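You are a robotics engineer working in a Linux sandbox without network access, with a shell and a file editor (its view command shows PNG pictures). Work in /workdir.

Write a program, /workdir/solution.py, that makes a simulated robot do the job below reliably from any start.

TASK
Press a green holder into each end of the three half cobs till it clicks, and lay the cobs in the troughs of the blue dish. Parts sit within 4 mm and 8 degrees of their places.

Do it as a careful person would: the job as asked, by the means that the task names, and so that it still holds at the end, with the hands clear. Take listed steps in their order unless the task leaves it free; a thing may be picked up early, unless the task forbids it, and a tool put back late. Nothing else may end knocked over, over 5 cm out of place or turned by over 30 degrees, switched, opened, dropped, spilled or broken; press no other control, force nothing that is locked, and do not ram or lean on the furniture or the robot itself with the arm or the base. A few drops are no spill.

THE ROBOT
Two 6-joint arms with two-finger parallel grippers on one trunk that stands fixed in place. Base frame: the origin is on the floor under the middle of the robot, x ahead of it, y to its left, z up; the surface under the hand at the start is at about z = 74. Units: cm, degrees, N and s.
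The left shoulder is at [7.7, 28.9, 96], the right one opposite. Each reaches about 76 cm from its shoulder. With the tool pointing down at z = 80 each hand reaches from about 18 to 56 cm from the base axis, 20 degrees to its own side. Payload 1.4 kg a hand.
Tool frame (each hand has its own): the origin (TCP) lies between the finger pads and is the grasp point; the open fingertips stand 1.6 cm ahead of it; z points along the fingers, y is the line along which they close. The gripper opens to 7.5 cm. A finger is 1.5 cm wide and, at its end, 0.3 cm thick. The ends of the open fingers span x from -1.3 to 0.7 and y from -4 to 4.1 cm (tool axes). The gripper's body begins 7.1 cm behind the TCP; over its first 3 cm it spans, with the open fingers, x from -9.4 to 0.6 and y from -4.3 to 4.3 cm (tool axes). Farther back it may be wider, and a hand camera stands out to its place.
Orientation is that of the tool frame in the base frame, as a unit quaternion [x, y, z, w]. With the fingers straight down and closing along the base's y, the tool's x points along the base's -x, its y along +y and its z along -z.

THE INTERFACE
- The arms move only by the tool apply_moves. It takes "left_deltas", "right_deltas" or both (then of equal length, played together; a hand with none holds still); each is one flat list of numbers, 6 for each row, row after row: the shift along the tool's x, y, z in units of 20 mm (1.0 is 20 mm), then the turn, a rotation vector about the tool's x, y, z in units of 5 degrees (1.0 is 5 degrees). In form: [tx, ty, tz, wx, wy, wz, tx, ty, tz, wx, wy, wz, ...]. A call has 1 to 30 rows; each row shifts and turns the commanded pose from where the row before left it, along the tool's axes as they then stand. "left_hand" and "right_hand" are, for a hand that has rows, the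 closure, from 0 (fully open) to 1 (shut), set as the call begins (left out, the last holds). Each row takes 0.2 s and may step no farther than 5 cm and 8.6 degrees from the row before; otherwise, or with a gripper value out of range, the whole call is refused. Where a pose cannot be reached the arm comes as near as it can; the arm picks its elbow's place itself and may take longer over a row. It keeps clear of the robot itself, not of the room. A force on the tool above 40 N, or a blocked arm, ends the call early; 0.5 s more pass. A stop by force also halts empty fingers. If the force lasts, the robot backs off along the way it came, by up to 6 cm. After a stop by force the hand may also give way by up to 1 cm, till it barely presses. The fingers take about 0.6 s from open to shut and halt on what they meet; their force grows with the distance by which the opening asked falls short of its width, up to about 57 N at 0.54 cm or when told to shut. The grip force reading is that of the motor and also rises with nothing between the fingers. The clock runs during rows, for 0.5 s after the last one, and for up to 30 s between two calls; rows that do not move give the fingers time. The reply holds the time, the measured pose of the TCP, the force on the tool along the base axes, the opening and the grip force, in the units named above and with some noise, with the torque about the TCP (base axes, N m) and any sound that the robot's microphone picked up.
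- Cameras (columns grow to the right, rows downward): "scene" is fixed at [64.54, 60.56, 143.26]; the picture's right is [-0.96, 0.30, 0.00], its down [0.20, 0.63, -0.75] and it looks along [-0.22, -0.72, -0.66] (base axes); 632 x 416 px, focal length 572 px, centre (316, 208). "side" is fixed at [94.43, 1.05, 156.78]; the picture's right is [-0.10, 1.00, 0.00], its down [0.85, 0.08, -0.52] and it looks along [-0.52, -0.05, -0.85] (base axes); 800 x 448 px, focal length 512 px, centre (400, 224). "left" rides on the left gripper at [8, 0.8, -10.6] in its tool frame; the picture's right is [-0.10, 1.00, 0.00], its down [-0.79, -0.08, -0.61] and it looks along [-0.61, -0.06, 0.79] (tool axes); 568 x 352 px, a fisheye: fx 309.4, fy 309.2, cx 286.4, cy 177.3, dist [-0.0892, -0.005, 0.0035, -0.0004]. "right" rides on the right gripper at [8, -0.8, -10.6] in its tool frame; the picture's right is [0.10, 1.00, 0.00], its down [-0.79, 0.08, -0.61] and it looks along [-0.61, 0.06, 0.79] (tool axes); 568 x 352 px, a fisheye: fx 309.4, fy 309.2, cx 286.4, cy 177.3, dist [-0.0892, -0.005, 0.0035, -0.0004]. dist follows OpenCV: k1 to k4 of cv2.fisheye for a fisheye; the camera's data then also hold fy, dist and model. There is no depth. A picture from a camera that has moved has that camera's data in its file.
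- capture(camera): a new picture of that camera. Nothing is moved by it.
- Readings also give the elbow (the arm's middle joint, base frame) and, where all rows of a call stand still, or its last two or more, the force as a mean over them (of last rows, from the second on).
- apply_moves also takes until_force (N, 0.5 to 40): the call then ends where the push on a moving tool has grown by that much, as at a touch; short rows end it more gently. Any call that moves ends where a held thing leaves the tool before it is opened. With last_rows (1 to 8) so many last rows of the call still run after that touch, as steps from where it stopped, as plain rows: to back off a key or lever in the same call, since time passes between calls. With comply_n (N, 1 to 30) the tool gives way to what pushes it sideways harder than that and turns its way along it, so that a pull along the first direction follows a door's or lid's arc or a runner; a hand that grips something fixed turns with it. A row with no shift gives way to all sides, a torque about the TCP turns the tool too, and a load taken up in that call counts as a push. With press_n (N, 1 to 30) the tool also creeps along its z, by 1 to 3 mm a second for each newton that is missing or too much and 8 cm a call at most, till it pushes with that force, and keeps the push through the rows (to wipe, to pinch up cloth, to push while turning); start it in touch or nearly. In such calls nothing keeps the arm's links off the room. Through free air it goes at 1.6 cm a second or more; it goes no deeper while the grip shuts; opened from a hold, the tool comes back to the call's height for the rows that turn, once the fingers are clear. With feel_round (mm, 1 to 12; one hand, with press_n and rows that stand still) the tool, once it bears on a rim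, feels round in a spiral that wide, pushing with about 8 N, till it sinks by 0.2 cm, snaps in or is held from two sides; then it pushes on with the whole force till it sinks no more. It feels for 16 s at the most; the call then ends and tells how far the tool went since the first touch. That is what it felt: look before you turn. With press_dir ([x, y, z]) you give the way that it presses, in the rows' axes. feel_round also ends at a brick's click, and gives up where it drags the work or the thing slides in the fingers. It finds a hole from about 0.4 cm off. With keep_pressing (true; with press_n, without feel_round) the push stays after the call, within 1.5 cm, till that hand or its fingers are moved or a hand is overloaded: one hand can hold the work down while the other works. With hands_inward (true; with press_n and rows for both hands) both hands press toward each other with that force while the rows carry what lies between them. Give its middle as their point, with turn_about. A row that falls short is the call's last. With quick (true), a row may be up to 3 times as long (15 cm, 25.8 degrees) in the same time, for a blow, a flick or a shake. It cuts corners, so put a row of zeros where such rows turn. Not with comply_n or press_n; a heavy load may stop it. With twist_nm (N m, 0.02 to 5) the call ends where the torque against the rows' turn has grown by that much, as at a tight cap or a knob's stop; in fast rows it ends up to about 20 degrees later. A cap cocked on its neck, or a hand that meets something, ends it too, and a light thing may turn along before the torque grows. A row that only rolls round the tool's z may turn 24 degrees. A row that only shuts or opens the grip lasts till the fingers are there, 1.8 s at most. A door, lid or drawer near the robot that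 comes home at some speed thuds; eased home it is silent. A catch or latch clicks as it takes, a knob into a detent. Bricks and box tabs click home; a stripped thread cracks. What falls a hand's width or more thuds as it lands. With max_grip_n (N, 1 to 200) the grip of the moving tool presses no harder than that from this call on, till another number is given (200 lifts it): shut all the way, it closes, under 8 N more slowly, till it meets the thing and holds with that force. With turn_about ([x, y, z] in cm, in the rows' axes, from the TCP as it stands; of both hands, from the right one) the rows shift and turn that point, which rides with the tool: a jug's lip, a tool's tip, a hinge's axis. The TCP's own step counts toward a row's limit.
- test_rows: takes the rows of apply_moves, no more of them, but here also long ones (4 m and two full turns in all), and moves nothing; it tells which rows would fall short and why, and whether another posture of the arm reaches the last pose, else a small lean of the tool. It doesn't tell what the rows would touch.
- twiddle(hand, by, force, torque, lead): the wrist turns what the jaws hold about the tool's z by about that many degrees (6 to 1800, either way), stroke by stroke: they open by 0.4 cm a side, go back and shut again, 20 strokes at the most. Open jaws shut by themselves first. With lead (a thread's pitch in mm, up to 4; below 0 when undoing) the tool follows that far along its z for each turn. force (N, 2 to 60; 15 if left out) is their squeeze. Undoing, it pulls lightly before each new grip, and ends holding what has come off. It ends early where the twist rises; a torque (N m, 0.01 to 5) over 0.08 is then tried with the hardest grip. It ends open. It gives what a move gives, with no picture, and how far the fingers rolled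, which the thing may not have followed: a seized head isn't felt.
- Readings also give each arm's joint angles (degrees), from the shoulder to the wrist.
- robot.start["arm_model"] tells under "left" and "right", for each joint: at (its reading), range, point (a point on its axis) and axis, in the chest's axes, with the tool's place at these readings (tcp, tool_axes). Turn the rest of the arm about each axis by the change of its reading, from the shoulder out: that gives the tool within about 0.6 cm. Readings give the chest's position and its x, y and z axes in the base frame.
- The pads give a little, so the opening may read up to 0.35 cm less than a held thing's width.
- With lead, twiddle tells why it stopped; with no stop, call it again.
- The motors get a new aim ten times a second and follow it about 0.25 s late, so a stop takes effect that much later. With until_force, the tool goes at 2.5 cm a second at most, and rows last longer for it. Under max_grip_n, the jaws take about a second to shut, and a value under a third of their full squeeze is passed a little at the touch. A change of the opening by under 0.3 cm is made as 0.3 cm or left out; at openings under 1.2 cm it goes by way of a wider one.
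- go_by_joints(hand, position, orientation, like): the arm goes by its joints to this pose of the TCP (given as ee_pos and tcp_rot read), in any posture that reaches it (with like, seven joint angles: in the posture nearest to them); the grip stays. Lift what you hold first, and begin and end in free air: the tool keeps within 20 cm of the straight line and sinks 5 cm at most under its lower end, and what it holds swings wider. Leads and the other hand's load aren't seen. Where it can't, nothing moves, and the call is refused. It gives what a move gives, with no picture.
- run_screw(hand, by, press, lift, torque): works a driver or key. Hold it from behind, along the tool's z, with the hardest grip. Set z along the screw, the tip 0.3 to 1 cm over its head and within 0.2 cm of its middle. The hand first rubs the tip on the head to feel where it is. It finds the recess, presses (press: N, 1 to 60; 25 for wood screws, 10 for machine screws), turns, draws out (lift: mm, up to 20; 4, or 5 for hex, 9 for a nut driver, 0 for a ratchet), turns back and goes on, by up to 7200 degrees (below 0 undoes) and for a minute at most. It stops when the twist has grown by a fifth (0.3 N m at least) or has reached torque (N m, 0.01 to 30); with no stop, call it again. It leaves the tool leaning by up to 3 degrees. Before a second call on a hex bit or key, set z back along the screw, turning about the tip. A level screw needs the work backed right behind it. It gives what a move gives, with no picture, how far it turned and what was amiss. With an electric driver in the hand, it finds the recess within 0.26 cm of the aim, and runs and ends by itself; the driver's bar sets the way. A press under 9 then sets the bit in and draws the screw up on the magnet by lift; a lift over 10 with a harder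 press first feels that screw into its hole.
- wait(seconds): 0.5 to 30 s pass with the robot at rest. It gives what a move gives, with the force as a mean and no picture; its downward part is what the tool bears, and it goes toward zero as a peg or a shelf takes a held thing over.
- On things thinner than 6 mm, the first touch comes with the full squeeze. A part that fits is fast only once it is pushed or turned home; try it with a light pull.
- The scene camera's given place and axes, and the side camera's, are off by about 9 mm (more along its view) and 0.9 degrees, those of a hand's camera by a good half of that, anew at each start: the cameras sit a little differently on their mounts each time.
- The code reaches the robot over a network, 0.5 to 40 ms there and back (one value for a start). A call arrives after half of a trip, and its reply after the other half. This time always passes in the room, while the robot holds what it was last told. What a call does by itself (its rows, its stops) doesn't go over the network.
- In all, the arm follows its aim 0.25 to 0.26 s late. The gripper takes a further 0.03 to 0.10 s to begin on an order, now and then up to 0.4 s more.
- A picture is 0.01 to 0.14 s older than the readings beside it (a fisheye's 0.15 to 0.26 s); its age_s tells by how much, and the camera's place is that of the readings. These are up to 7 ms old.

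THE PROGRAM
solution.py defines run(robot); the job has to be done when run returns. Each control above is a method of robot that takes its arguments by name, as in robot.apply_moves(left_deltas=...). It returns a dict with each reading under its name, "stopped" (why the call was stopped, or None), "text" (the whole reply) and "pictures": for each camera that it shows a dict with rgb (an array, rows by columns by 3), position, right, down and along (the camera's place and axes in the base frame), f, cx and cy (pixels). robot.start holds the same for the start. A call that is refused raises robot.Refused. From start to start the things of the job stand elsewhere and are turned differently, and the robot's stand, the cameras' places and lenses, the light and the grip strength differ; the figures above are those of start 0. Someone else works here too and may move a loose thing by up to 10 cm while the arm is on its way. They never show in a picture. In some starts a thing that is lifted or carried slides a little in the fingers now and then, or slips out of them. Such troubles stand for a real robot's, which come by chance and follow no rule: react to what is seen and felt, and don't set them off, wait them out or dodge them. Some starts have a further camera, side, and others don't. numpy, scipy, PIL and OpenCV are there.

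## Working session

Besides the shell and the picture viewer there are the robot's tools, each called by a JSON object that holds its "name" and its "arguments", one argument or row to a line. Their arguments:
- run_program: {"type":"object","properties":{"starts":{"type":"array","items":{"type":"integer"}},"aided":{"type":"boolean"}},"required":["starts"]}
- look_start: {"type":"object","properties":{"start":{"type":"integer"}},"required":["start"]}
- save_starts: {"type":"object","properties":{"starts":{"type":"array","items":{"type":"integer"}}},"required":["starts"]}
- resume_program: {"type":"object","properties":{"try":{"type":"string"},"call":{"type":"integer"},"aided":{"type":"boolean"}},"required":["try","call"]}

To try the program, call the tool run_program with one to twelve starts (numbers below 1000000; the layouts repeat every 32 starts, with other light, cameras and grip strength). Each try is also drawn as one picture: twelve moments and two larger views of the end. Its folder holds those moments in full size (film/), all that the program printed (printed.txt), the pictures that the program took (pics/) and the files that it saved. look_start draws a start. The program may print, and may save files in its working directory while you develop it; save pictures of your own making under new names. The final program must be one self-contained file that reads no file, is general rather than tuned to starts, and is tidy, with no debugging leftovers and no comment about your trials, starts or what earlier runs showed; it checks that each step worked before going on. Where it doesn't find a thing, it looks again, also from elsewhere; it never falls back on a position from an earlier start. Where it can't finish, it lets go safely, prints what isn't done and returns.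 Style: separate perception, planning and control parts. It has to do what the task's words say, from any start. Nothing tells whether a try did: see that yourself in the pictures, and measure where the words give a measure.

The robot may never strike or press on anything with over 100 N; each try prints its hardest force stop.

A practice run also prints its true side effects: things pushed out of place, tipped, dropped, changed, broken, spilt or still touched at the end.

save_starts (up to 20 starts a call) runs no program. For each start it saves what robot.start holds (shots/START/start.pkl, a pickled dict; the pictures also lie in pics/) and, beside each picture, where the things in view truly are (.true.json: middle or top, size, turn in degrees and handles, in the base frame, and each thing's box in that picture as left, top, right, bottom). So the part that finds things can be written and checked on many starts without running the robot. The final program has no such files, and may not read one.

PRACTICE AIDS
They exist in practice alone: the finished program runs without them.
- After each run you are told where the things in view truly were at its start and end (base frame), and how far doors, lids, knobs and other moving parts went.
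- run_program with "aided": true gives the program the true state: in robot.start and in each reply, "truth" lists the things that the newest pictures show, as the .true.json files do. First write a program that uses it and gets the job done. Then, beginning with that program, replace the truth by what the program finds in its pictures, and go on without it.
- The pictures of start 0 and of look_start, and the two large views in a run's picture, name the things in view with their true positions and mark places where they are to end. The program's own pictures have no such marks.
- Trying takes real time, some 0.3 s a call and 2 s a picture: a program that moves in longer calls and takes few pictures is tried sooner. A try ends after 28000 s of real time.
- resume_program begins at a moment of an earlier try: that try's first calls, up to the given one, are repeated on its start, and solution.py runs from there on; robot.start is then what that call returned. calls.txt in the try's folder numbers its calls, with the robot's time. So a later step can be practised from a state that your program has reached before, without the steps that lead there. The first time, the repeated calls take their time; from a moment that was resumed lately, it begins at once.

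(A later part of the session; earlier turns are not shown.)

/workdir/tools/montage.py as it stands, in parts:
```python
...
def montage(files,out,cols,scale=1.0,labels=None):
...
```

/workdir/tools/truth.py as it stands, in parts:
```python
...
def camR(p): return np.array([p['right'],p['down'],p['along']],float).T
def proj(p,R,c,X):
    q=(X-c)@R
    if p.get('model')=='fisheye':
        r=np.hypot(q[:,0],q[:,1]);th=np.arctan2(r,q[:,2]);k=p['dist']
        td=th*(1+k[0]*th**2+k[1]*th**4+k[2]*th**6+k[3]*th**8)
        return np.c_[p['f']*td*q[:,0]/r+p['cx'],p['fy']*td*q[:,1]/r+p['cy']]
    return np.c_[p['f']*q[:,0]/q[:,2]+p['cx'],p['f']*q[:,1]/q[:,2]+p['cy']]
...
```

```bash
cd /workdir; ls; ls src tools runs; cat src/watchdog.py src/base.py src/vk.py
```

```text
out
pics
runs
shots
solution.py
src
start0
tools
runs:
003_start3
004_start7
005_start7
006_start7
007_start7
008_start7
009_start7
010_start14
010_start21
010_start7
011_start14
011_start21
011_start7

src:
base.py
exp.py
kin0.py
meet.py
vk.py
watchdog.py

tools:
mock0.py
montage.py
ov.py
reach.py
t.py
truth.py
import os as _os, threading as _th, time as _time
def _watchdog(limit):
    def bark():
        _time.sleep(limit); print('WATCHDOG', flush=True); _os._exit(3)
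    _th.Thread(target=bark, daemon=True).start()
import numpy as np, cv2, pickle
from scipy.spatial.transform import Rotation as Rot
from scipy.optimize import least_squares
np.set_printoptions(precision=2,suppress=True,linewidth=200)
D=np.pi/180
def rx(a): c,s=np.cos(a),np.sin(a);return np.array([[1,0,0],[0,c,-s],[0,s,c]])
def ry(a): c,s=np.cos(a),np.sin(a);return np.array([[c,0,s],[0,1,0],[-s,0,c]])
def rz(a): c,s=np.cos(a),np.sin(a);return np.array([[c,-s,0],[s,c,0],[0,0,1]])
def pose(R,p):
    T=np.eye(4);T[:3,:3]=R;T[:3,3]=p;return T
def inv(T): return pose(T[:3,:3].T,-T[:3,:3].T@T[:3,3])
def rv(R): return Rot.from_matrix(R).as_rotvec()
def rm(v): return Rot.from_rotvec(v).as_matrix()
L1=26.4;L2=np.hypot(6,24.5);EL=np.arctan2(6,24.5);L3=7.4;TOOL=np.array([4.4,0,16.63])
class Kin:
    def __init__(s,side):
        s.sg=-1 if side=='left' else 1
        s.o=np.array([6.,-30.*s.sg,96.])
    def from_read(s,j):
        j=np.radians(j);return np.array([s.sg*j[0],j[1],j[3],j[4],s.sg*(j[5]-np.pi/2),s.sg*j[6]])
    def chain(s,q):
        R1=rz(q[0]);p2=s.o+R1@[2,0,0];R2=R1@ry(q[1]);p3=p2+R2@[0,0,L1];R3=R2@ry(q[2]);p4=p3+R3@[-6,0,24.5]
        R4=R3@ry(q[3]);W=p4+R4@[0,0,L3];R6=R4@rx(q[4])@rz(q[5])
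        return np.array([s.o,p2,p3,p4,W,W]),np.array([[0,0,1],R1[:,1],R1[:,1],R1[:,1],R4[:,0],R6[:,2]]),pose(R6,W+R6@TOOL)
    def fk(s,q): return s.chain(q)[2]
    def jac(s,q,pt=None):
        P,A,T=s.chain(q);pt=T[:3,3] if pt is None else pt
        return np.r_[np.cross(A,pt-P).T,A.T]
    def ik(s,T):
        R=T[:3,:3];W=T[:3,3]-R@TOOL-s.o;az=np.arctan2(W[1],W[0]);M=rz(-az)@R
        phi=np.arctan2(M[0,2],M[2,2])%(2*np.pi);a5=-np.arcsin(M[1,2]);a6=np.arctan2(M[1,0],M[1,1])
        r=np.hypot(W[0],W[1])-2-L3*np.sin(phi);z=W[2]-L3*np.cos(phi)
        c=(r*r+z*z-L1*L1-L2*L2)/(2*L1*L2)
        if abs(c)>1: return None
        b=np.arccos(c);q2=np.arctan2(r,z)-np.arctan2(L2*np.sin(b),L1+L2*np.cos(b));q3=b+EL
        return np.array([az,q2,q3,phi-q2-q3,a5,a6])
LOG=[]
class Arm:
    def __init__(s,robot,side):
        s.r=robot;s.side=side;s.k=Kin(side);s.read(robot.start);s.cmd=s.T.copy()
    def read(s,d):
        n=s.side;s.last=d
        s.T=pose(Rot.from_quat(d[n+'_tcp_rot']).as_matrix(),d[n+'_ee_pos']);s.q=s.k.from_read(d[n+'_joint angles'])
        s.F=np.array(d[n+'_wrist_force']);s.M=np.array(d[n+'_wrist_torque']);s.open=d[n+'_opening'];s.ff=d[n+'_finger_force']
    def rows(s,path):
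        out=[];c=s.cmd
        for T in path:
            d=inv(c)@T;out+=list(d[:3,3]/2)+list(rv(d[:3,:3])/D/5);c=T
        return [float(v) for v in out]
    def line(s,T,step=3.,ang=7.,n=None,A=None):
        A=s.cmd if A is None else A;v=rv(A[:3,:3].T@T[:3,:3])
        n=n or max(1,int(np.ceil(max(np.linalg.norm(T[:3,3]-A[:3,3])/step,np.linalg.norm(v)/D/ang))))
        return [pose(A[:3,:3]@rm(v*t),A[:3,3]+(T[:3,3]-A[:3,3])*t) for t in np.arange(1,n+1)/n]
    def jline(s,T,step=3.,ang=7.):
        a=s.k.ik(s.cmd);b=s.k.ik(T);n=1
        while True:
            P=[s.k.fk(a+(b-a)*t) for t in np.arange(0,n+1)/n]
            if all(np.linalg.norm(u[:3,3]-w[:3,3])<step and np.linalg.norm(rv(u[:3,:3].T@w[:3,:3]))<ang*D for u,w in zip(P,P[1:])): return P[1:]
            n+=1
    def play(s,path,hand=None,**kw):
        for i in range(0,len(path),30):
            a={s.side+'_deltas':s.rows(path[i:i+30])}
            if hand is not None: a[s.side+'_hand']=hand
            d=s.r.apply_moves(**a,**kw);s.cmd=path[i:i+30][-1].copy();s.read(d)
            LOG.append((s.side,s.cmd.copy(),{k:v for k,v in d.items() if k!='pictures'}))
            if d['stopped']: print('STOP',d['stopped']);break
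        return d
    def go(s,T,**kw): return s.play(s.jline(T),**kw)
    def lin(s,T,step=2.,**kw): return s.play(s.line(T,step),**kw)
    def show(s,tag=''):
        qc=s.k.ik(s.cmd)
        print(tag,s.side,'pos',s.T[:3,3],'err',s.T[:3,3]-s.cmd[:3,3],'dq',(s.q-qc)/D if qc is not None else None,'F',s.F,'M',s.M,'open',s.open,s.ff)
def down(yaw,p,tilt=0.):
    "tool -x points along yaw; tilt>0 leans the fingers toward that direction"
    return pose(rz(yaw*D)@ry((180-tilt)*D),p)
def truth(d,name): return [t for t in d['truth'] if t['name']==name]
def dump(name='log.pkl',extra=None): pickle.dump((LOG,extra),open(name,'wb'))
def vrot(axis,a):
    a=np.asarray(a,float);c,s=np.cos(a),np.sin(a);R=np.zeros(a.shape+(3,3));i,j=(axis+1)%3,(axis+2)%3
    R[...,axis,axis]=1;R[...,i,i]=R[...,j,j]=c;R[...,i,j]=-s;R[...,j,i]=s;return R
def vpose(R,p):
    p=np.asarray(p,float);sh=np.broadcast_shapes(R.shape[:-2],p.shape[:-1]);T=np.zeros(sh+(4,4));T[...,:3,:3]=R;T[...,:3,3]=p;T[...,3,3]=1;return T
def vinv(T):
    Rt=np.swapaxes(T[...,:3,:3],-1,-2);return vpose(Rt,-(Rt@T[...,:3,3:])[...,0])
LO=np.radians([-140,-88,EL/D,-88,-88,-118]);HI=np.radians([140,118,175,88,88,118])
def vik(k,T):
    R=T[...,:3,:3];W=T[...,:3,3]-R@TOOL-k.o;az=np.arctan2(W[...,1],W[...,0]);M=vrot(2,-az)@R
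    phi=np.arctan2(M[...,0,2],M[...,2,2])%(2*np.pi);a5=-np.arcsin(np.clip(M[...,1,2],-1,1));a6=np.arctan2(M[...,1,0],M[...,1,1])
    r=np.hypot(W[...,0],W[...,1])-2-L3*np.sin(phi);z=W[...,2]-L3*np.cos(phi)
    c=(r*r+z*z-L1*L1-L2*L2)/(2*L1*L2)
    b=np.where(c<=1,np.arccos(np.clip(c,-1,1)),-np.sqrt(np.abs(c-1)));q2=np.arctan2(r,z)-np.arctan2(L2*np.sin(b),L1+L2*np.cos(b));q3=b+EL
    q=np.stack([az,q2,q3,phi-q2-q3,a5,a6],-1)
    return q,np.minimum(q-LO,HI-q).min(-1)
def hand_spheres(k,w):
    f=np.array([(0.3,0.2,1.3,0.3),(-0.4,0.2,1.0,0.3),(0.2,0.3,0.3,0.45),(-0.9,0.3,0.1,0.45),(0,0.5,-1.5,0.7),(-1.8,0.5,-1.5,0.7),(-0.3,0.9,-3.6,1.0),(-2.3,0.8,-3.6,1.0),(-4.2,0.8,-3.8,1.0)]+[(x,1.3,-6,1.4) for x in(-0.6,-3,-5.6,-8.2)])
    f=f+[0,w/2,0,0]
    b=[(x,y,-8.2,1.6) for x in(-0.8,-4.4,-8) for y in(-3.2,0,3.2)]+[(-4.4,0,-11,3.4),(-4.4,0,-14,3.2),(-4.4,0,-17,3.3),(-8,0,-11.5,1.6),(1,0,-11.2,.8),(3.5,0,-11.2,.9),(6,0,-11.2,1.1),(8.7,-.85*k.sg,-11.5,1.7)]
    return np.r_[f,f*[1,-1,1,1],b]
def vspheres(k,q,w):
    R1=vrot(2,q[...,0]);p2=k.o+R1@[2,0,0];R2=R1@vrot(1,q[...,1]);p3=p2+R2@[0,0,L1];R3=R2@vrot(1,q[...,2]);p4=p3+R3@[-6,0,24.5]
    R4=R3@vrot(1,q[...,3]);W=p4+R4@[0,0,L3];R6=R4@vrot(0,q[...,4])@vrot(2,q[...,5]);tcp=W+R6@TOOL
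    H=hand_spheres(k,w);P=tcp[...,None,:]+H[:,:3]@np.swapaxes(R6,-1,-2)
    A=[p4,p4+R4@[-6.2,0,7.4]]+[p3+R3@[-6,0,z] for z in(0,6,12,18)]+[p2+R2@[0,0,z] for z in(6,13,20,26.4)]
    return np.concatenate([P,np.stack(A,-2)],-2),np.r_[H[:,3],4.2,3.8,[4.]*8]
```

```bash
cd /workdir; cat src/meet.py; cat src/exp.py; cat tools/truth.py tools/ov.py tools/mock0.py tools/montage.py
```

```text
def in_hand(alpha,sign,p):
    "thing frame in the tool: x along (sign*cos a,0,sin a), z roughly up (toward the palm)"
    x=np.array([sign*np.cos(alpha*D),0,np.sin(alpha*D)]);y=np.array([0,-sign,0.]);return pose(np.c_[x,y,np.cross(x,y)],p)
def meet_search(kC,kH,Gc,Gh,centre,N=60000,rel=(90,-90,180),seed=0,top=300,spread=(8,12,4)):
    "Gc: cob frame in C's tool with x out of the end to fill. Gh: holder in H's tool, x to the pin. returns cob pose, rel roll"
    rng=np.random.default_rng(seed)
    R=vrot(2,rng.uniform(-np.pi,np.pi,N))@vrot(1,rng.uniform(-60,60,N)*D)@vrot(0,rng.uniform(-np.pi,np.pi,N))
    p=centre+rng.uniform(-1,1,(N,3))*spread;X=vpose(R,p);rr=rng.choice(rel,N)*D
    TC=X@inv(Gc);qC,mC=vik(kC,TC)
    def th(d): return X@vpose(vrot(0,rr)@rz(np.pi),[5.5+1.7+d,0,0])@inv(Gh)
    qH,mH=vik(kH,th(0));qH2,mH2=vik(kH,th(5))
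    m=np.minimum(np.minimum(mC,mH),mH2)/D;i=np.argsort(-m)[:top*5];i=i[m[i]>5]
    PC,rC=vspheres(kC,qC[i],4.5);PH,rH=vspheres(kH,qH[i],1.8)
    cl=np.array([(np.linalg.norm(a[:,None]-b[None],axis=-1)-rC[:,None]-rH).min() for a,b in zip(PC,PH)])
    lo=np.minimum((PC[...,2]-rC).min(1),(PH[...,2]-rH).min(1))-74
    sc=np.minimum(m[i],30)/10+np.minimum(cl,3)+np.minimum(lo-6,1);j=np.argsort(-sc)[:5]
    for a in j:
        b=i[a];print('m %.0f cl %.1f lo %.1f'%(m[b],cl[a],lo[a]),'p',p[b],'ax',R[b,:,0],'rel',rr[b]/D,'qC',np.round(qC[b]/D),'qH',np.round(qH[b]/D))
    b=i[j[0]];return X[b],rr[b]
def run(robot):
    _watchdog(900)
    A={s:Arm(robot,s) for s in('left','right')};caps=[];rng=np.random.default_rng(1)
    tr=robot.start['truth'];dish=np.array(truth(robot.start,'corn dish')[0]['centre']);ya=truth(robot.start,'corn dish')[0]['yaw']
    n=np.array([np.cos((ya+90)*D),np.sin((ya+90)*D),0]);B=dish[1]>20
    park={'left':down(10,[34,34,100]),'right':down(0,[32,-24,100])}
    for s in A: A[s].go(park[s])
    for c in('scene','side'): caps.append((c,None,robot.capture(camera=c),None))
    for s in(['left'] if B else A):
        a=A[s];o=A['right' if s=='left' else 'left'];PO,rO=vspheres(o.k,o.q,7.5);cnt=0
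        def ok(q):
            P,r=vspheres(a.k,q,7.5)
            if (P[...,2]-r).min()<81.5: return False
            if ((P-dish)@n+r-9-.45*(P[...,2]-74)).max()>0: return False
            if (np.linalg.norm(P[...,None,:]-PO,axis=-1)-r[:,None]-rO).min()<3: return False
            if (P[...,:43,0]-r[:43]).min()<19 or (P[...,:43,1]).max()>(66 if B else 48): return False
            return True
        for it in range(150000):
            if cnt>=(40 if B else 24): break
            q=np.radians([rng.uniform(-70,70),rng.uniform(0,80),rng.uniform(35,140),rng.uniform(-50,80),rng.uniform(-50,50),rng.uniform(-110,110)])
            T=a.k.fk(q);c=T[:3,3]+T[:3,:3]@[8,0,-10.6];v=T[:3,:3]@[-.3,0,.954]
            if v[2]>-.6 or not 92<c[2]<112: continue
            hit=c+v*(74-c[2])/v[2]
            if np.linalg.norm(hit-dish+4*n)>13: continue
            q0=a.k.ik(a.cmd)
            if not ok(q0+(q-q0)*np.linspace(.3,1,15)[:,None]): continue
            a.play(a.jline(T)+[T]*2);d=robot.capture(camera=s);caps.append((s,a.last,d,a.cmd.copy()));cnt+=1
        print(s,cnt,it)
        a.go(park[s])
    pickle.dump((caps,tr),open('caps.pkl','wb'))
import json,pickle,glob,numpy as np
from scipy.spatial.transform import Rotation as Rot
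from scipy.optimize import least_squares
def things(s):
    th={}
    for f in glob.glob(f'/workdir/shots/{s}/pics/*.true.json'):
        for t in json.load(open(f))['things']:
            th[(t['name'],tuple(t['centre']))]=t
    return list(th.values())
def camR(p): return np.array([p['right'],p['down'],p['along']],float).T
def proj(p,R,c,X):
    q=(X-c)@R
    if p.get('model')=='fisheye':
        r=np.hypot(q[:,0],q[:,1]);th=np.arctan2(r,q[:,2]);k=p['dist']
        td=th*(1+k[0]*th**2+k[1]*th**4+k[2]*th**6+k[3]*th**8)
        return np.c_[p['f']*td*q[:,0]/r+p['cx'],p['fy']*td*q[:,1]/r+p['cy']]
    return np.c_[p['f']*q[:,0]/q[:,2]+p['cx'],p['f']*q[:,1]/q[:,2]+p['cy']]
def corners(t):
    s=np.array(t['size'])
    if t['name']=='corn holder': s=s[::-1]
    C=np.array([[a,b,c] for a in(-.5,.5) for b in(-.5,.5) for c in(-.5,.5)])*s
    return Rot.from_euler('z',t['yaw'],degrees=True).apply(C)+t['centre']
def fitcam(p,T,shape):
    T=[t for t in T if 'box' in t and t['name'] in('corn holder','half corn cob','corn dish') and t['box'][0]>1 and t['box'][1]>1 and t['box'][2]<shape[1]-2 and t['box'][3]<shape[0]-2]
    R0=camR(p);c0=np.array(p['position'])
    def res(x):
        R=Rot.from_rotvec(x[3:]).as_matrix()@R0;o=[]
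        for t in T:
            u=proj(p,R,c0+x[:3],corners(t));o+=list(np.r_[u.min(0),u.max(0)]-t['box'])
        return np.array(o)
    if len(T)<3: return None
    r=least_squares(res,np.zeros(6),loss='soft_l1')
    return r.x,np.sqrt(np.mean(r.fun**2)),len(T),np.sqrt(np.mean(res(np.zeros(6))**2))
if __name__=='__main__':
    np.set_printoptions(precision=2,suppress=True,linewidth=200)
    for s in range(8):
        d=pickle.load(open(f'shots/{s}/start.pkl','rb'))
        for c,p in d['pictures'].items():
            r=fitcam(p,json.load(open(f'shots/{s}/pics/000_{c}.true.json'))['things'],p['rgb'].shape)
            if r: print(s,c,r[0][:3],np.degrees(r[0][3:]),'rms %.2f n %d rms0 %.1f'%r[1:])
import sys;sys.path.insert(0,'/workdir/src');sys.path.insert(0,'/workdir/tools')
from base import *
from truth import *
import json
from montage import montage
def ray(p,u):
    x=(u[0]-p['cx'])/p['f'];y=(u[1]-p['cy'])/p.get('fy',p['f'])
    if p.get('model')=='fisheye':
        td=np.hypot(x,y);th=td;k=p['dist']
        for _ in range(20): th=td/(1+k[0]*th**2+k[1]*th**4+k[2]*th**6+k[3]*th**8)
        return np.array([x/td*np.sin(th),y/td*np.sin(th),np.cos(th)])
    v=np.array([x,y,1]);return v/np.linalg.norm(v)
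if __name__=='__main__':
    p=json.load(open('runs/006_start7/pics/034_right.json'))
    Rc=np.array([[0.098,0.995,0],[-0.787,0.077,-0.612],[-0.61,0.06,0.79]]).T;c=np.array([7.95,-0.78,-10.62])
    for n,a,b,dy in(('ltip',(202,135),(263,140),2.89),('rtip',(369,148),(310,143),-2.89),('lcorner',(82,285),(162,307),2.89),('rcorner',(472,283),(403,293),-2.89)):
        A=Rc@ray(p,a);B=Rc@ray(p,b);t=np.linalg.lstsq(np.c_[A,-B],np.array([0,-dy,0]),rcond=None)[0];print(n,c+A*t[0],c+B*t[1])
    def box(x,y,z):
        C=np.array([[a,b,c] for a in x for b in y for c in z]);return [(C[i],C[j]) for i in range(8) for j in range(i) if bin(i^j).count('1')==1]
    E=box((-9.4,.6),(-4.3,4.3),(-10.1,-7.1))+box((-7.4,-1.4),(-3,3),(-19.6,-10.1))+box((6.8,9.2),(-1.2,1.2),(-12.8,-10.4))+box((-1.3,.7),(-4,-3.75),(0,1.6))+box((-1.3,.7),(4,3.75),(0,1.6))
    ims=[]
    for s,cam,side in((22,'scene','right'),(14,'scene','right'),(14,'side','right'),(26,'side','left'),(31,'scene','left'),(3,'side','right')):
        d=pickle.load(open(f'shots/{s}/start.pkl','rb'));p=d['pictures'][cam];k=Kin(side);q=k.from_read(d[side+'_joint angles']);P,A,T=k.chain(q)
        S=3;im=cv2.resize(p['rgb'][...,::-1],None,fx=S,fy=S,interpolation=cv2.INTER_CUBIC);im=(255*(im/255.)**.6).astype(np.uint8)
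        f=lambda X:proj(p,camR(p),p['position'],np.atleast_2d(X))*S
        for a,b in E:
            u=f(np.array([a,b])@T[:3,:3].T+T[:3,3]).astype(int);cv2.line(im,tuple(u[0]),tuple(u[1]),(0,255,0),1)
        for i in(2,3):
            u=f(P[i:i+2]).astype(int);cv2.line(im,tuple(u[0]),tuple(u[1]),(0,0,255),1)
        m=f(T[:3,:3]@[-3,0,-11]+T[:3,3])[0].astype(int);im=cv2.copyMakeBorder(im,400,400,400,400,0)
        ims.append(cv2.resize(im[m[1]:m[1]+800,m[0]:m[0]+800],(560,560),interpolation=cv2.INTER_AREA))
    montage(ims,'out/a.png',3)
import sys,pickle,time,os;sys.path.insert(0,'/workdir/tools');sys.path.insert(0,'/workdir/src')
from truth import things
from base import *
class Mock:
    def __init__(s,n):
        s.start=pickle.load(open(f'/workdir/shots/{n}/start.pkl','rb'));s.start['truth']=things(n);s.d=dict(s.start);s.n=0
    def apply_moves(s,**k):
        s.n+=1
        for a in('left','right'):
            if a+'_deltas' in k:
                T=pose(Rot.from_quat(s.d[a+'_tcp_rot']).as_matrix(),s.d[a+'_ee_pos'])
                for r in np.reshape(k[a+'_deltas'],(-1,6)): T=T@pose(rm(r[3:]*5*D),r[:3]*2)
                K=Kin(a);q=K.ik(T)/D;s.d[a+'_ee_pos']=T[:3,3];s.d[a+'_tcp_rot']=Rot.from_matrix(T[:3,:3]).as_quat();s.d[a+'_joint angles']=[K.sg*q[0],q[1],0,q[2],q[3],90+K.sg*q[4],K.sg*q[5]]
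        return dict(s.d)
    def capture(s,camera): return dict(s.d)
import runpy
os.chdir('/tmp')
for n in sys.argv[1:]:
    t=time.time();m=Mock(int(n));runpy.run_path('/workdir/solution.py')['run'](m);print(n,m.n,time.time()-t)
import sys,cv2,numpy as np
def montage(files,out,cols,scale=1.0,labels=None):
    ims=[]
    for i,f in enumerate(files):
        im=cv2.imread(f) if isinstance(f,str) else f.copy()
        if im is None: im=np.zeros((100,100,3),np.uint8)
        if scale!=1: im=cv2.resize(im,None,fx=scale,fy=scale,interpolation=cv2.INTER_AREA if scale<1 else cv2.INTER_CUBIC)
        lab=labels[i] if labels else (f.replace('pics/','')[-28:] if isinstance(f,str) else '')
        cv2.putText(im,str(lab),(3,14),0,0.45,(0,0,0),3);cv2.putText(im,str(lab),(3,14),0,0.45,(255,255,255),1)
        ims.append(im)
    h=max(i.shape[0] for i in ims);w=max(i.shape[1] for i in ims)
    rows=(len(ims)+cols-1)//cols
    M=np.zeros((rows*h,cols*w,3),np.uint8)
    for i,im in enumerate(ims):
        r,c=divmod(i,cols);M[r*h:r*h+im.shape[0],c*w:c*w+im.shape[1]]=im
    cv2.imwrite(out,M)
if __name__=='__main__':
    montage(sys.argv[4:],sys.argv[1],int(sys.argv[2]),float(sys.argv[3]))
```

View /workdir/start0/pics/000_scene.png

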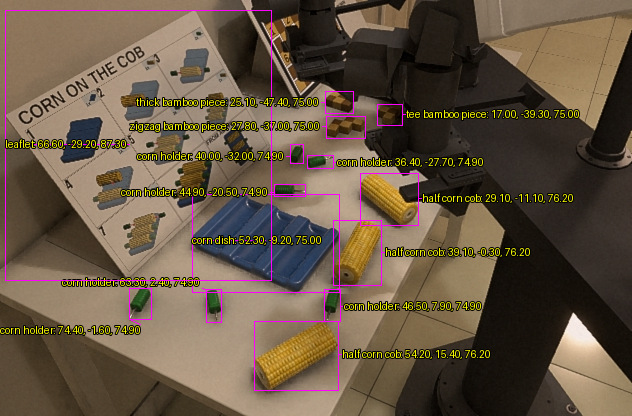

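```bash
cd /workdir; ls runs/011_start7 runs/011_start7/pics | head -40; python3 - <<'E'
import pickle,numpy as np,sys,cv2
sys.path.insert(0,'tools')
from montage import montage
caps,tr=pickle.load(open('runs/011_start7/caps.pkl','rb'))
for t in tr: print(t)
c=caps[3]
print({k:v for k,v in c[2].items() if k not in('pictures','truth')})
print({k:(v if k!='rgb' else v.shape) for k,v in c[2]['pictures'][c[0]].items()})
ims=[c[2]['pictures'][c[0]]['rgb'][...,::-1].copy() for c in caps]
montage(ims[2:11]+ims[26:32],'out/a.png',3,0.9)
E
```

```text
runs/011_start7:
calls.txt
caps.pkl
film
film.png
pics
printed.txt
solution.py

runs/011_start7/pics:
000_left.json
000_left.png
000_right.json
000_right.png
000_scene.json
000_scene.png
000_side.json
000_side.png
003_scene.json
003_scene.png
004_side.json
004_side.png
006_left.json
006_left.png
009_left.json
009_left.png
011_left.json
011_left.png
014_left.json
014_left.png
016_left.json
016_left.png
019_left.json
019_left.png
021_left.json
021_left.png
024_left.json
024_left.png
026_left.json
026_left.png
{'name': 'corn dish', 'centre': [53.3, -1.4, 75.0], 'size': [14.4, 21.6, 2.1], 'yaw': -126.0, 'tilt': 0, 'foot_top_z': [74.0, 76.1]}
{'name': 'half corn cob', 'centre': [56.1, 24.7, 76.2], 'size': [11.0, 4.5, 4.5], 'yaw': 39.0, 'tilt': 0, 'foot_top_z': [74.0, 78.5]}
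{'name': 'half corn cob', 'centre': [37.3, 8.0, 76.2], 'size': [11.0, 4.5, 4.5], 'yaw': -126.0, 'tilt': 0, 'foot_top_z': [74.0, 78.5]}
{'name': 'half corn cob', 'centre': [28.7, -4.8, 76.2], 'size': [11.0, 4.5, 4.5], 'yaw': -94.0, 'tilt': 0, 'foot_top_z': [74.0, 78.5]}
{'name': 'corn holder', 'centre': [63.4, 14.4, 74.9], 'size': [1.8, 1.8, 5.8], 'yaw': -93.0, 'tilt': 90, 'foot_top_z': [74.0, 75.8]}
{'name': 'corn holder', 'centre': [62.1, 7.0, 74.9], 'size': [1.8, 1.8, 5.8], 'yaw': -60.0, 'tilt': 90, 'foot_top_z': [74.0, 75.8]}
{'name': 'corn holder', 'centre': [68.2, 9.8, 74.9], 'size': [1.8, 1.8, 5.8], 'yaw': -133.0, 'tilt': 90, 'foot_top_z': [74.0, 75.8]}
{'name': 'corn holder', 'centre': [37.5, -10.9, 74.9], 'size': [1.8, 1.8, 5.8], 'yaw': -13.0, 'tilt': 90, 'foot_top_z': [74.0, 75.8]}
{'name': 'corn holder', 'centre': [47.2, -14.5, 74.9], 'size': [1.8, 1.8, 5.8], 'yaw': 1.0, 'tilt': 90, 'foot_top_z': [74.0, 75.8]}
{'name': 'corn holder', 'centre': [37.5, -22.7, 74.9], 'size': [1.8, 1.8, 5.8], 'yaw': 78.0, 'tilt': 90, 'foot_top_z': [74.0, 75.8]}
{'name': 'crooked bamboo piece', 'centre': [19.6, -20.4, 75.0], 'size': [6.2, 6.2, 2.0], 'yaw': -45.0, 'tilt': 0, 'foot_top_z': [74.0, 76.0]}
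{'name': 'zigzag bamboo piece', 'centre': [27.8, -29.9, 75.0], 'size': [6.2, 6.2, 2.0], 'yaw': -133.0, 'tilt': 0, 'foot_top_z': [74.0, 76.0]}
{'name': 'tee bamboo piece', 'centre': [17.0, -32.2, 75.0], 'size': [4.1, 6.2, 2.0], 'yaw': -47.0, 'tilt': 0, 'foot_top_z': [74.0, 76.0]}
{'name': 'thick bamboo piece', 'centre': [25.1, -40.4, 75.0], 'size': [4.1, 6.2, 2.0], 'yaw': 41.0, 'tilt': 0, 'foot_top_z': [74.0, 76.0]}
{'name': 'leaflet', 'centre': [66.3, -22.3, 87.3], 'size': [42.0, 19.3, 26.5], 'yaw': -134.0, 'tilt': 0, 'foot_top_z': [74.0, 100.5]}
{'stopped': None, 'text': 'taken', 'taken': ''}
{'position': array([32.91, -4.74, 95.52]), 'right': array([-0.8589,  0.5116, -0.0268]), 'down': array([0.2662, 0.4904, 0.8299]), 'along': array([ 0.4376,  0.7055, -0.5573]), 'f': 309.4, 'cx': 286.4, 'cy': 177.3, 'fy': 309.2, 'dist': array([-0.0892, -0.005 ,  0.0035, -0.0004]), 'model': 'fisheye', 'age_s': 0.255, 'rgb': (352, 568, 3)}
```

View /workdir/out/a.png

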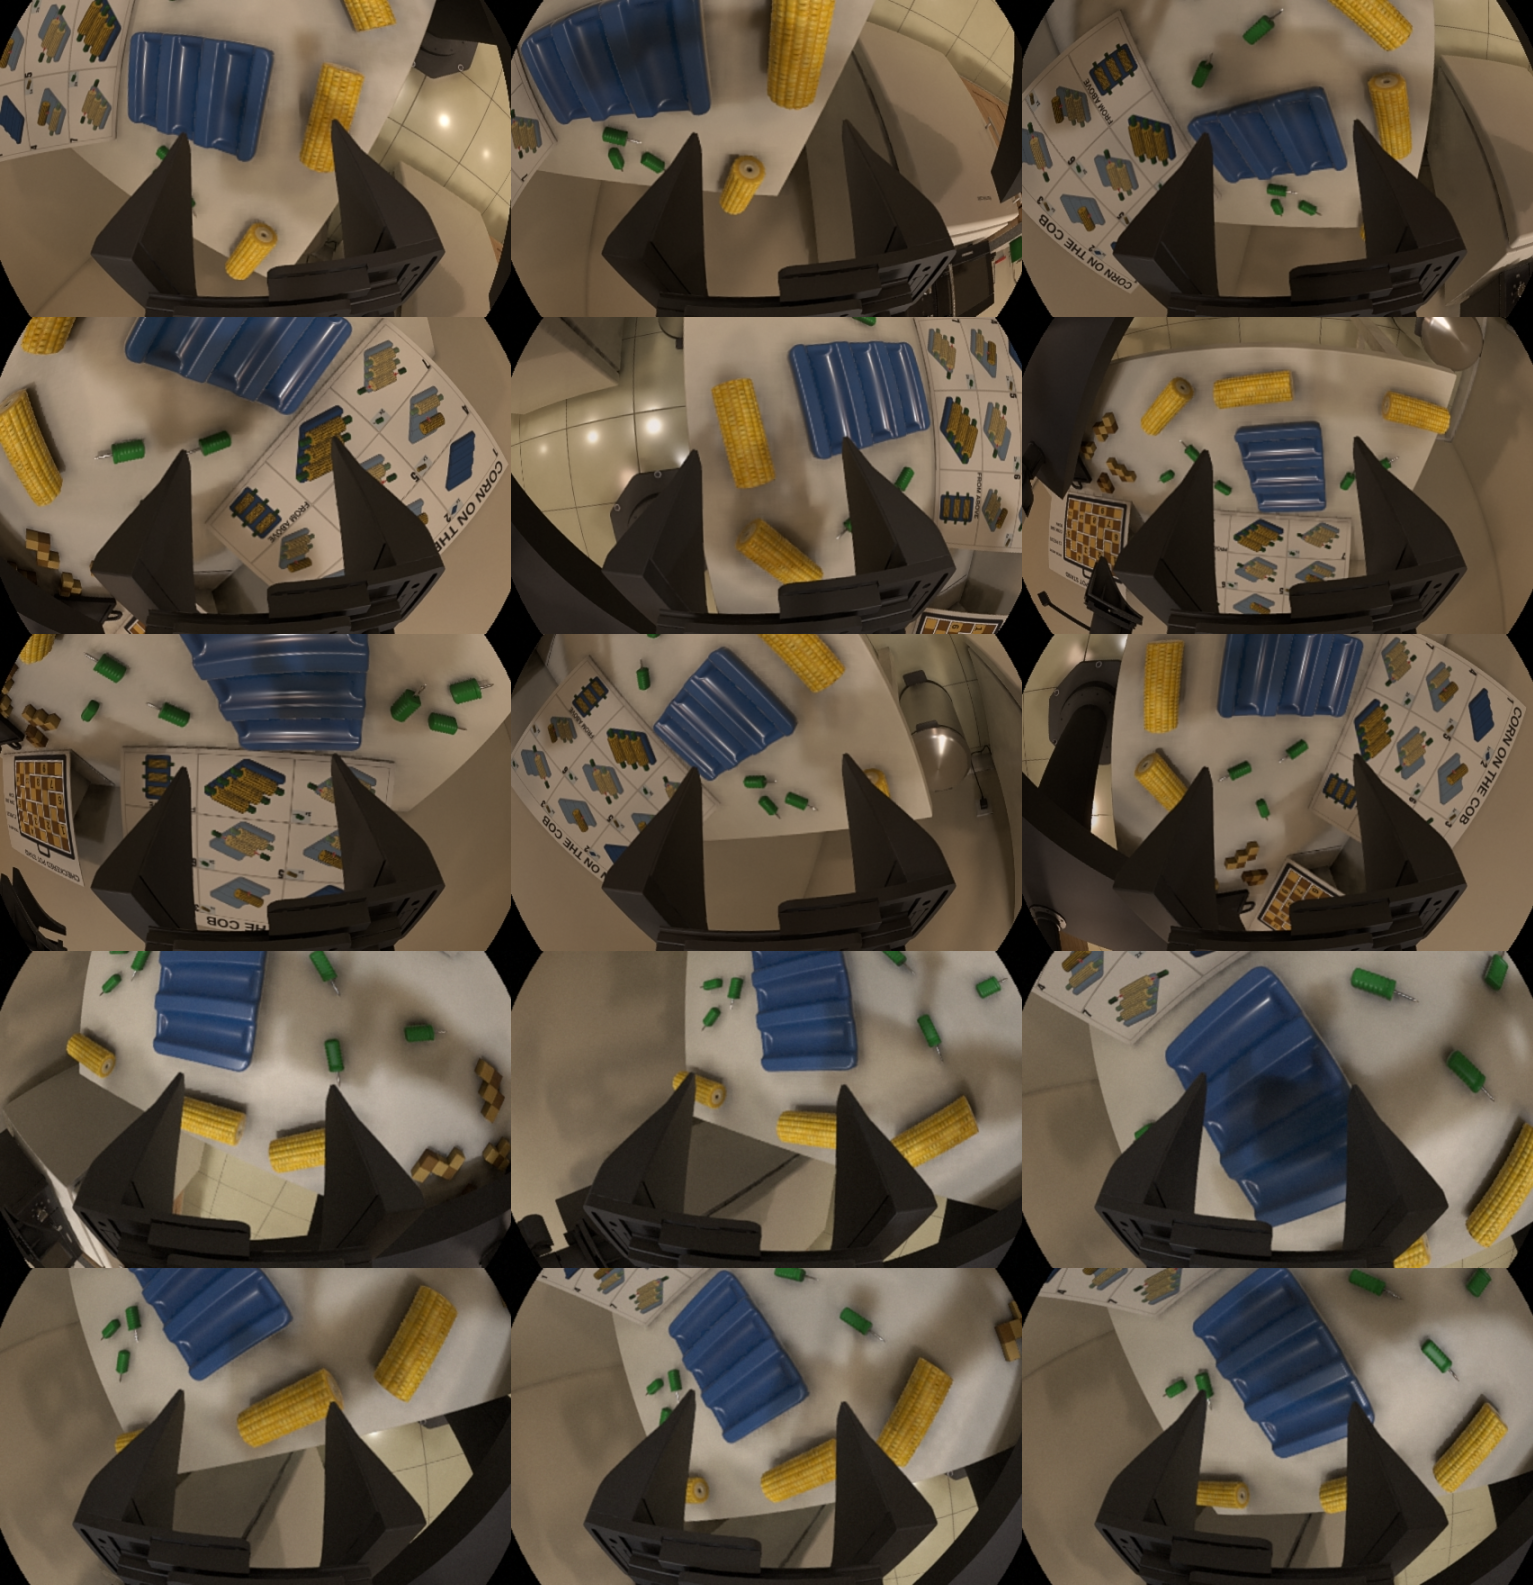

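```bash
cd /workdir; python3 - <<'E'
import pickle,numpy as np,sys,cv2
sys.path.insert(0,'tools')
from montage import montage
from truth import *
def rect(p,o,ex,ey,W,H,s):
    u,v=np.meshgrid(np.arange(int(W*s))/s-W/2,np.arange(int(H*s))/s-H/2)
    X=o+u.reshape(-1,1)*ex+v.reshape(-1,1)*ey
    m=proj(p,camR(p),p['position'],X).astype(np.float32).reshape(u.shape+(2,))
    return cv2.remap(p['rgb'][...,::-1].copy(),m[...,0],m[...,1],cv2.INTER_CUBIC)
best=[];bd=[]
for r in('011_start7','011_start21','011_start14'):
    caps,tr=pickle.load(open(f'runs/{r}/caps.pkl','rb'))
    L=[t for t in tr if t['name']=='leaflet'][0];Di=[t for t in tr if t['name']=='corn dish'][0]
    for i,c in enumerate(caps[2:]):
        p=c[2]['pictures'][c[0]]
        a=np.radians(L['yaw']);ex=np.array([np.cos(a),np.sin(a),0]);n=np.array([-np.sin(a),np.cos(a),0])
        ey=-(np.array([0,0,26.5])+n*19.3);ey/=np.linalg.norm(ey)
        o=np.array(L['centre']);u=proj(p,camR(p),p['position'],np.array([o,o+10*ey]))
        d=np.linalg.norm(p['position']-o)
        if (u>40).all() and (u<[530,320]).all(): best.append((d,(255*(rect(p,o,ex,ey,48,36,15)/255.)**.7).astype(np.uint8)))
        o=np.array(Di['centre']);a=np.radians(Di['yaw']);u=proj(p,camR(p),p['position'],o[None])[0]
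        if 60<u[1]<150 and 150<u[0]<420: bd.append((np.linalg.norm(p['position']-o),(255*(rect(p,o,np.array([np.cos(a),np.sin(a),0]),-np.array([-np.sin(a),np.cos(a),0]),20,27,20)/255.)**.6).astype(np.uint8)))
best.sort(key=lambda x:x[0]);bd.sort(key=lambda x:x[0])
montage([b[1] for b in best[:4]],'out/a.png',2)
montage([b[1] for b in bd[:8]],'out/b.png',4)
E
```

```text
Traceback (most recent call last):
  File "<stdin>", line 13, in <module>
IndexError: list index out of range
```

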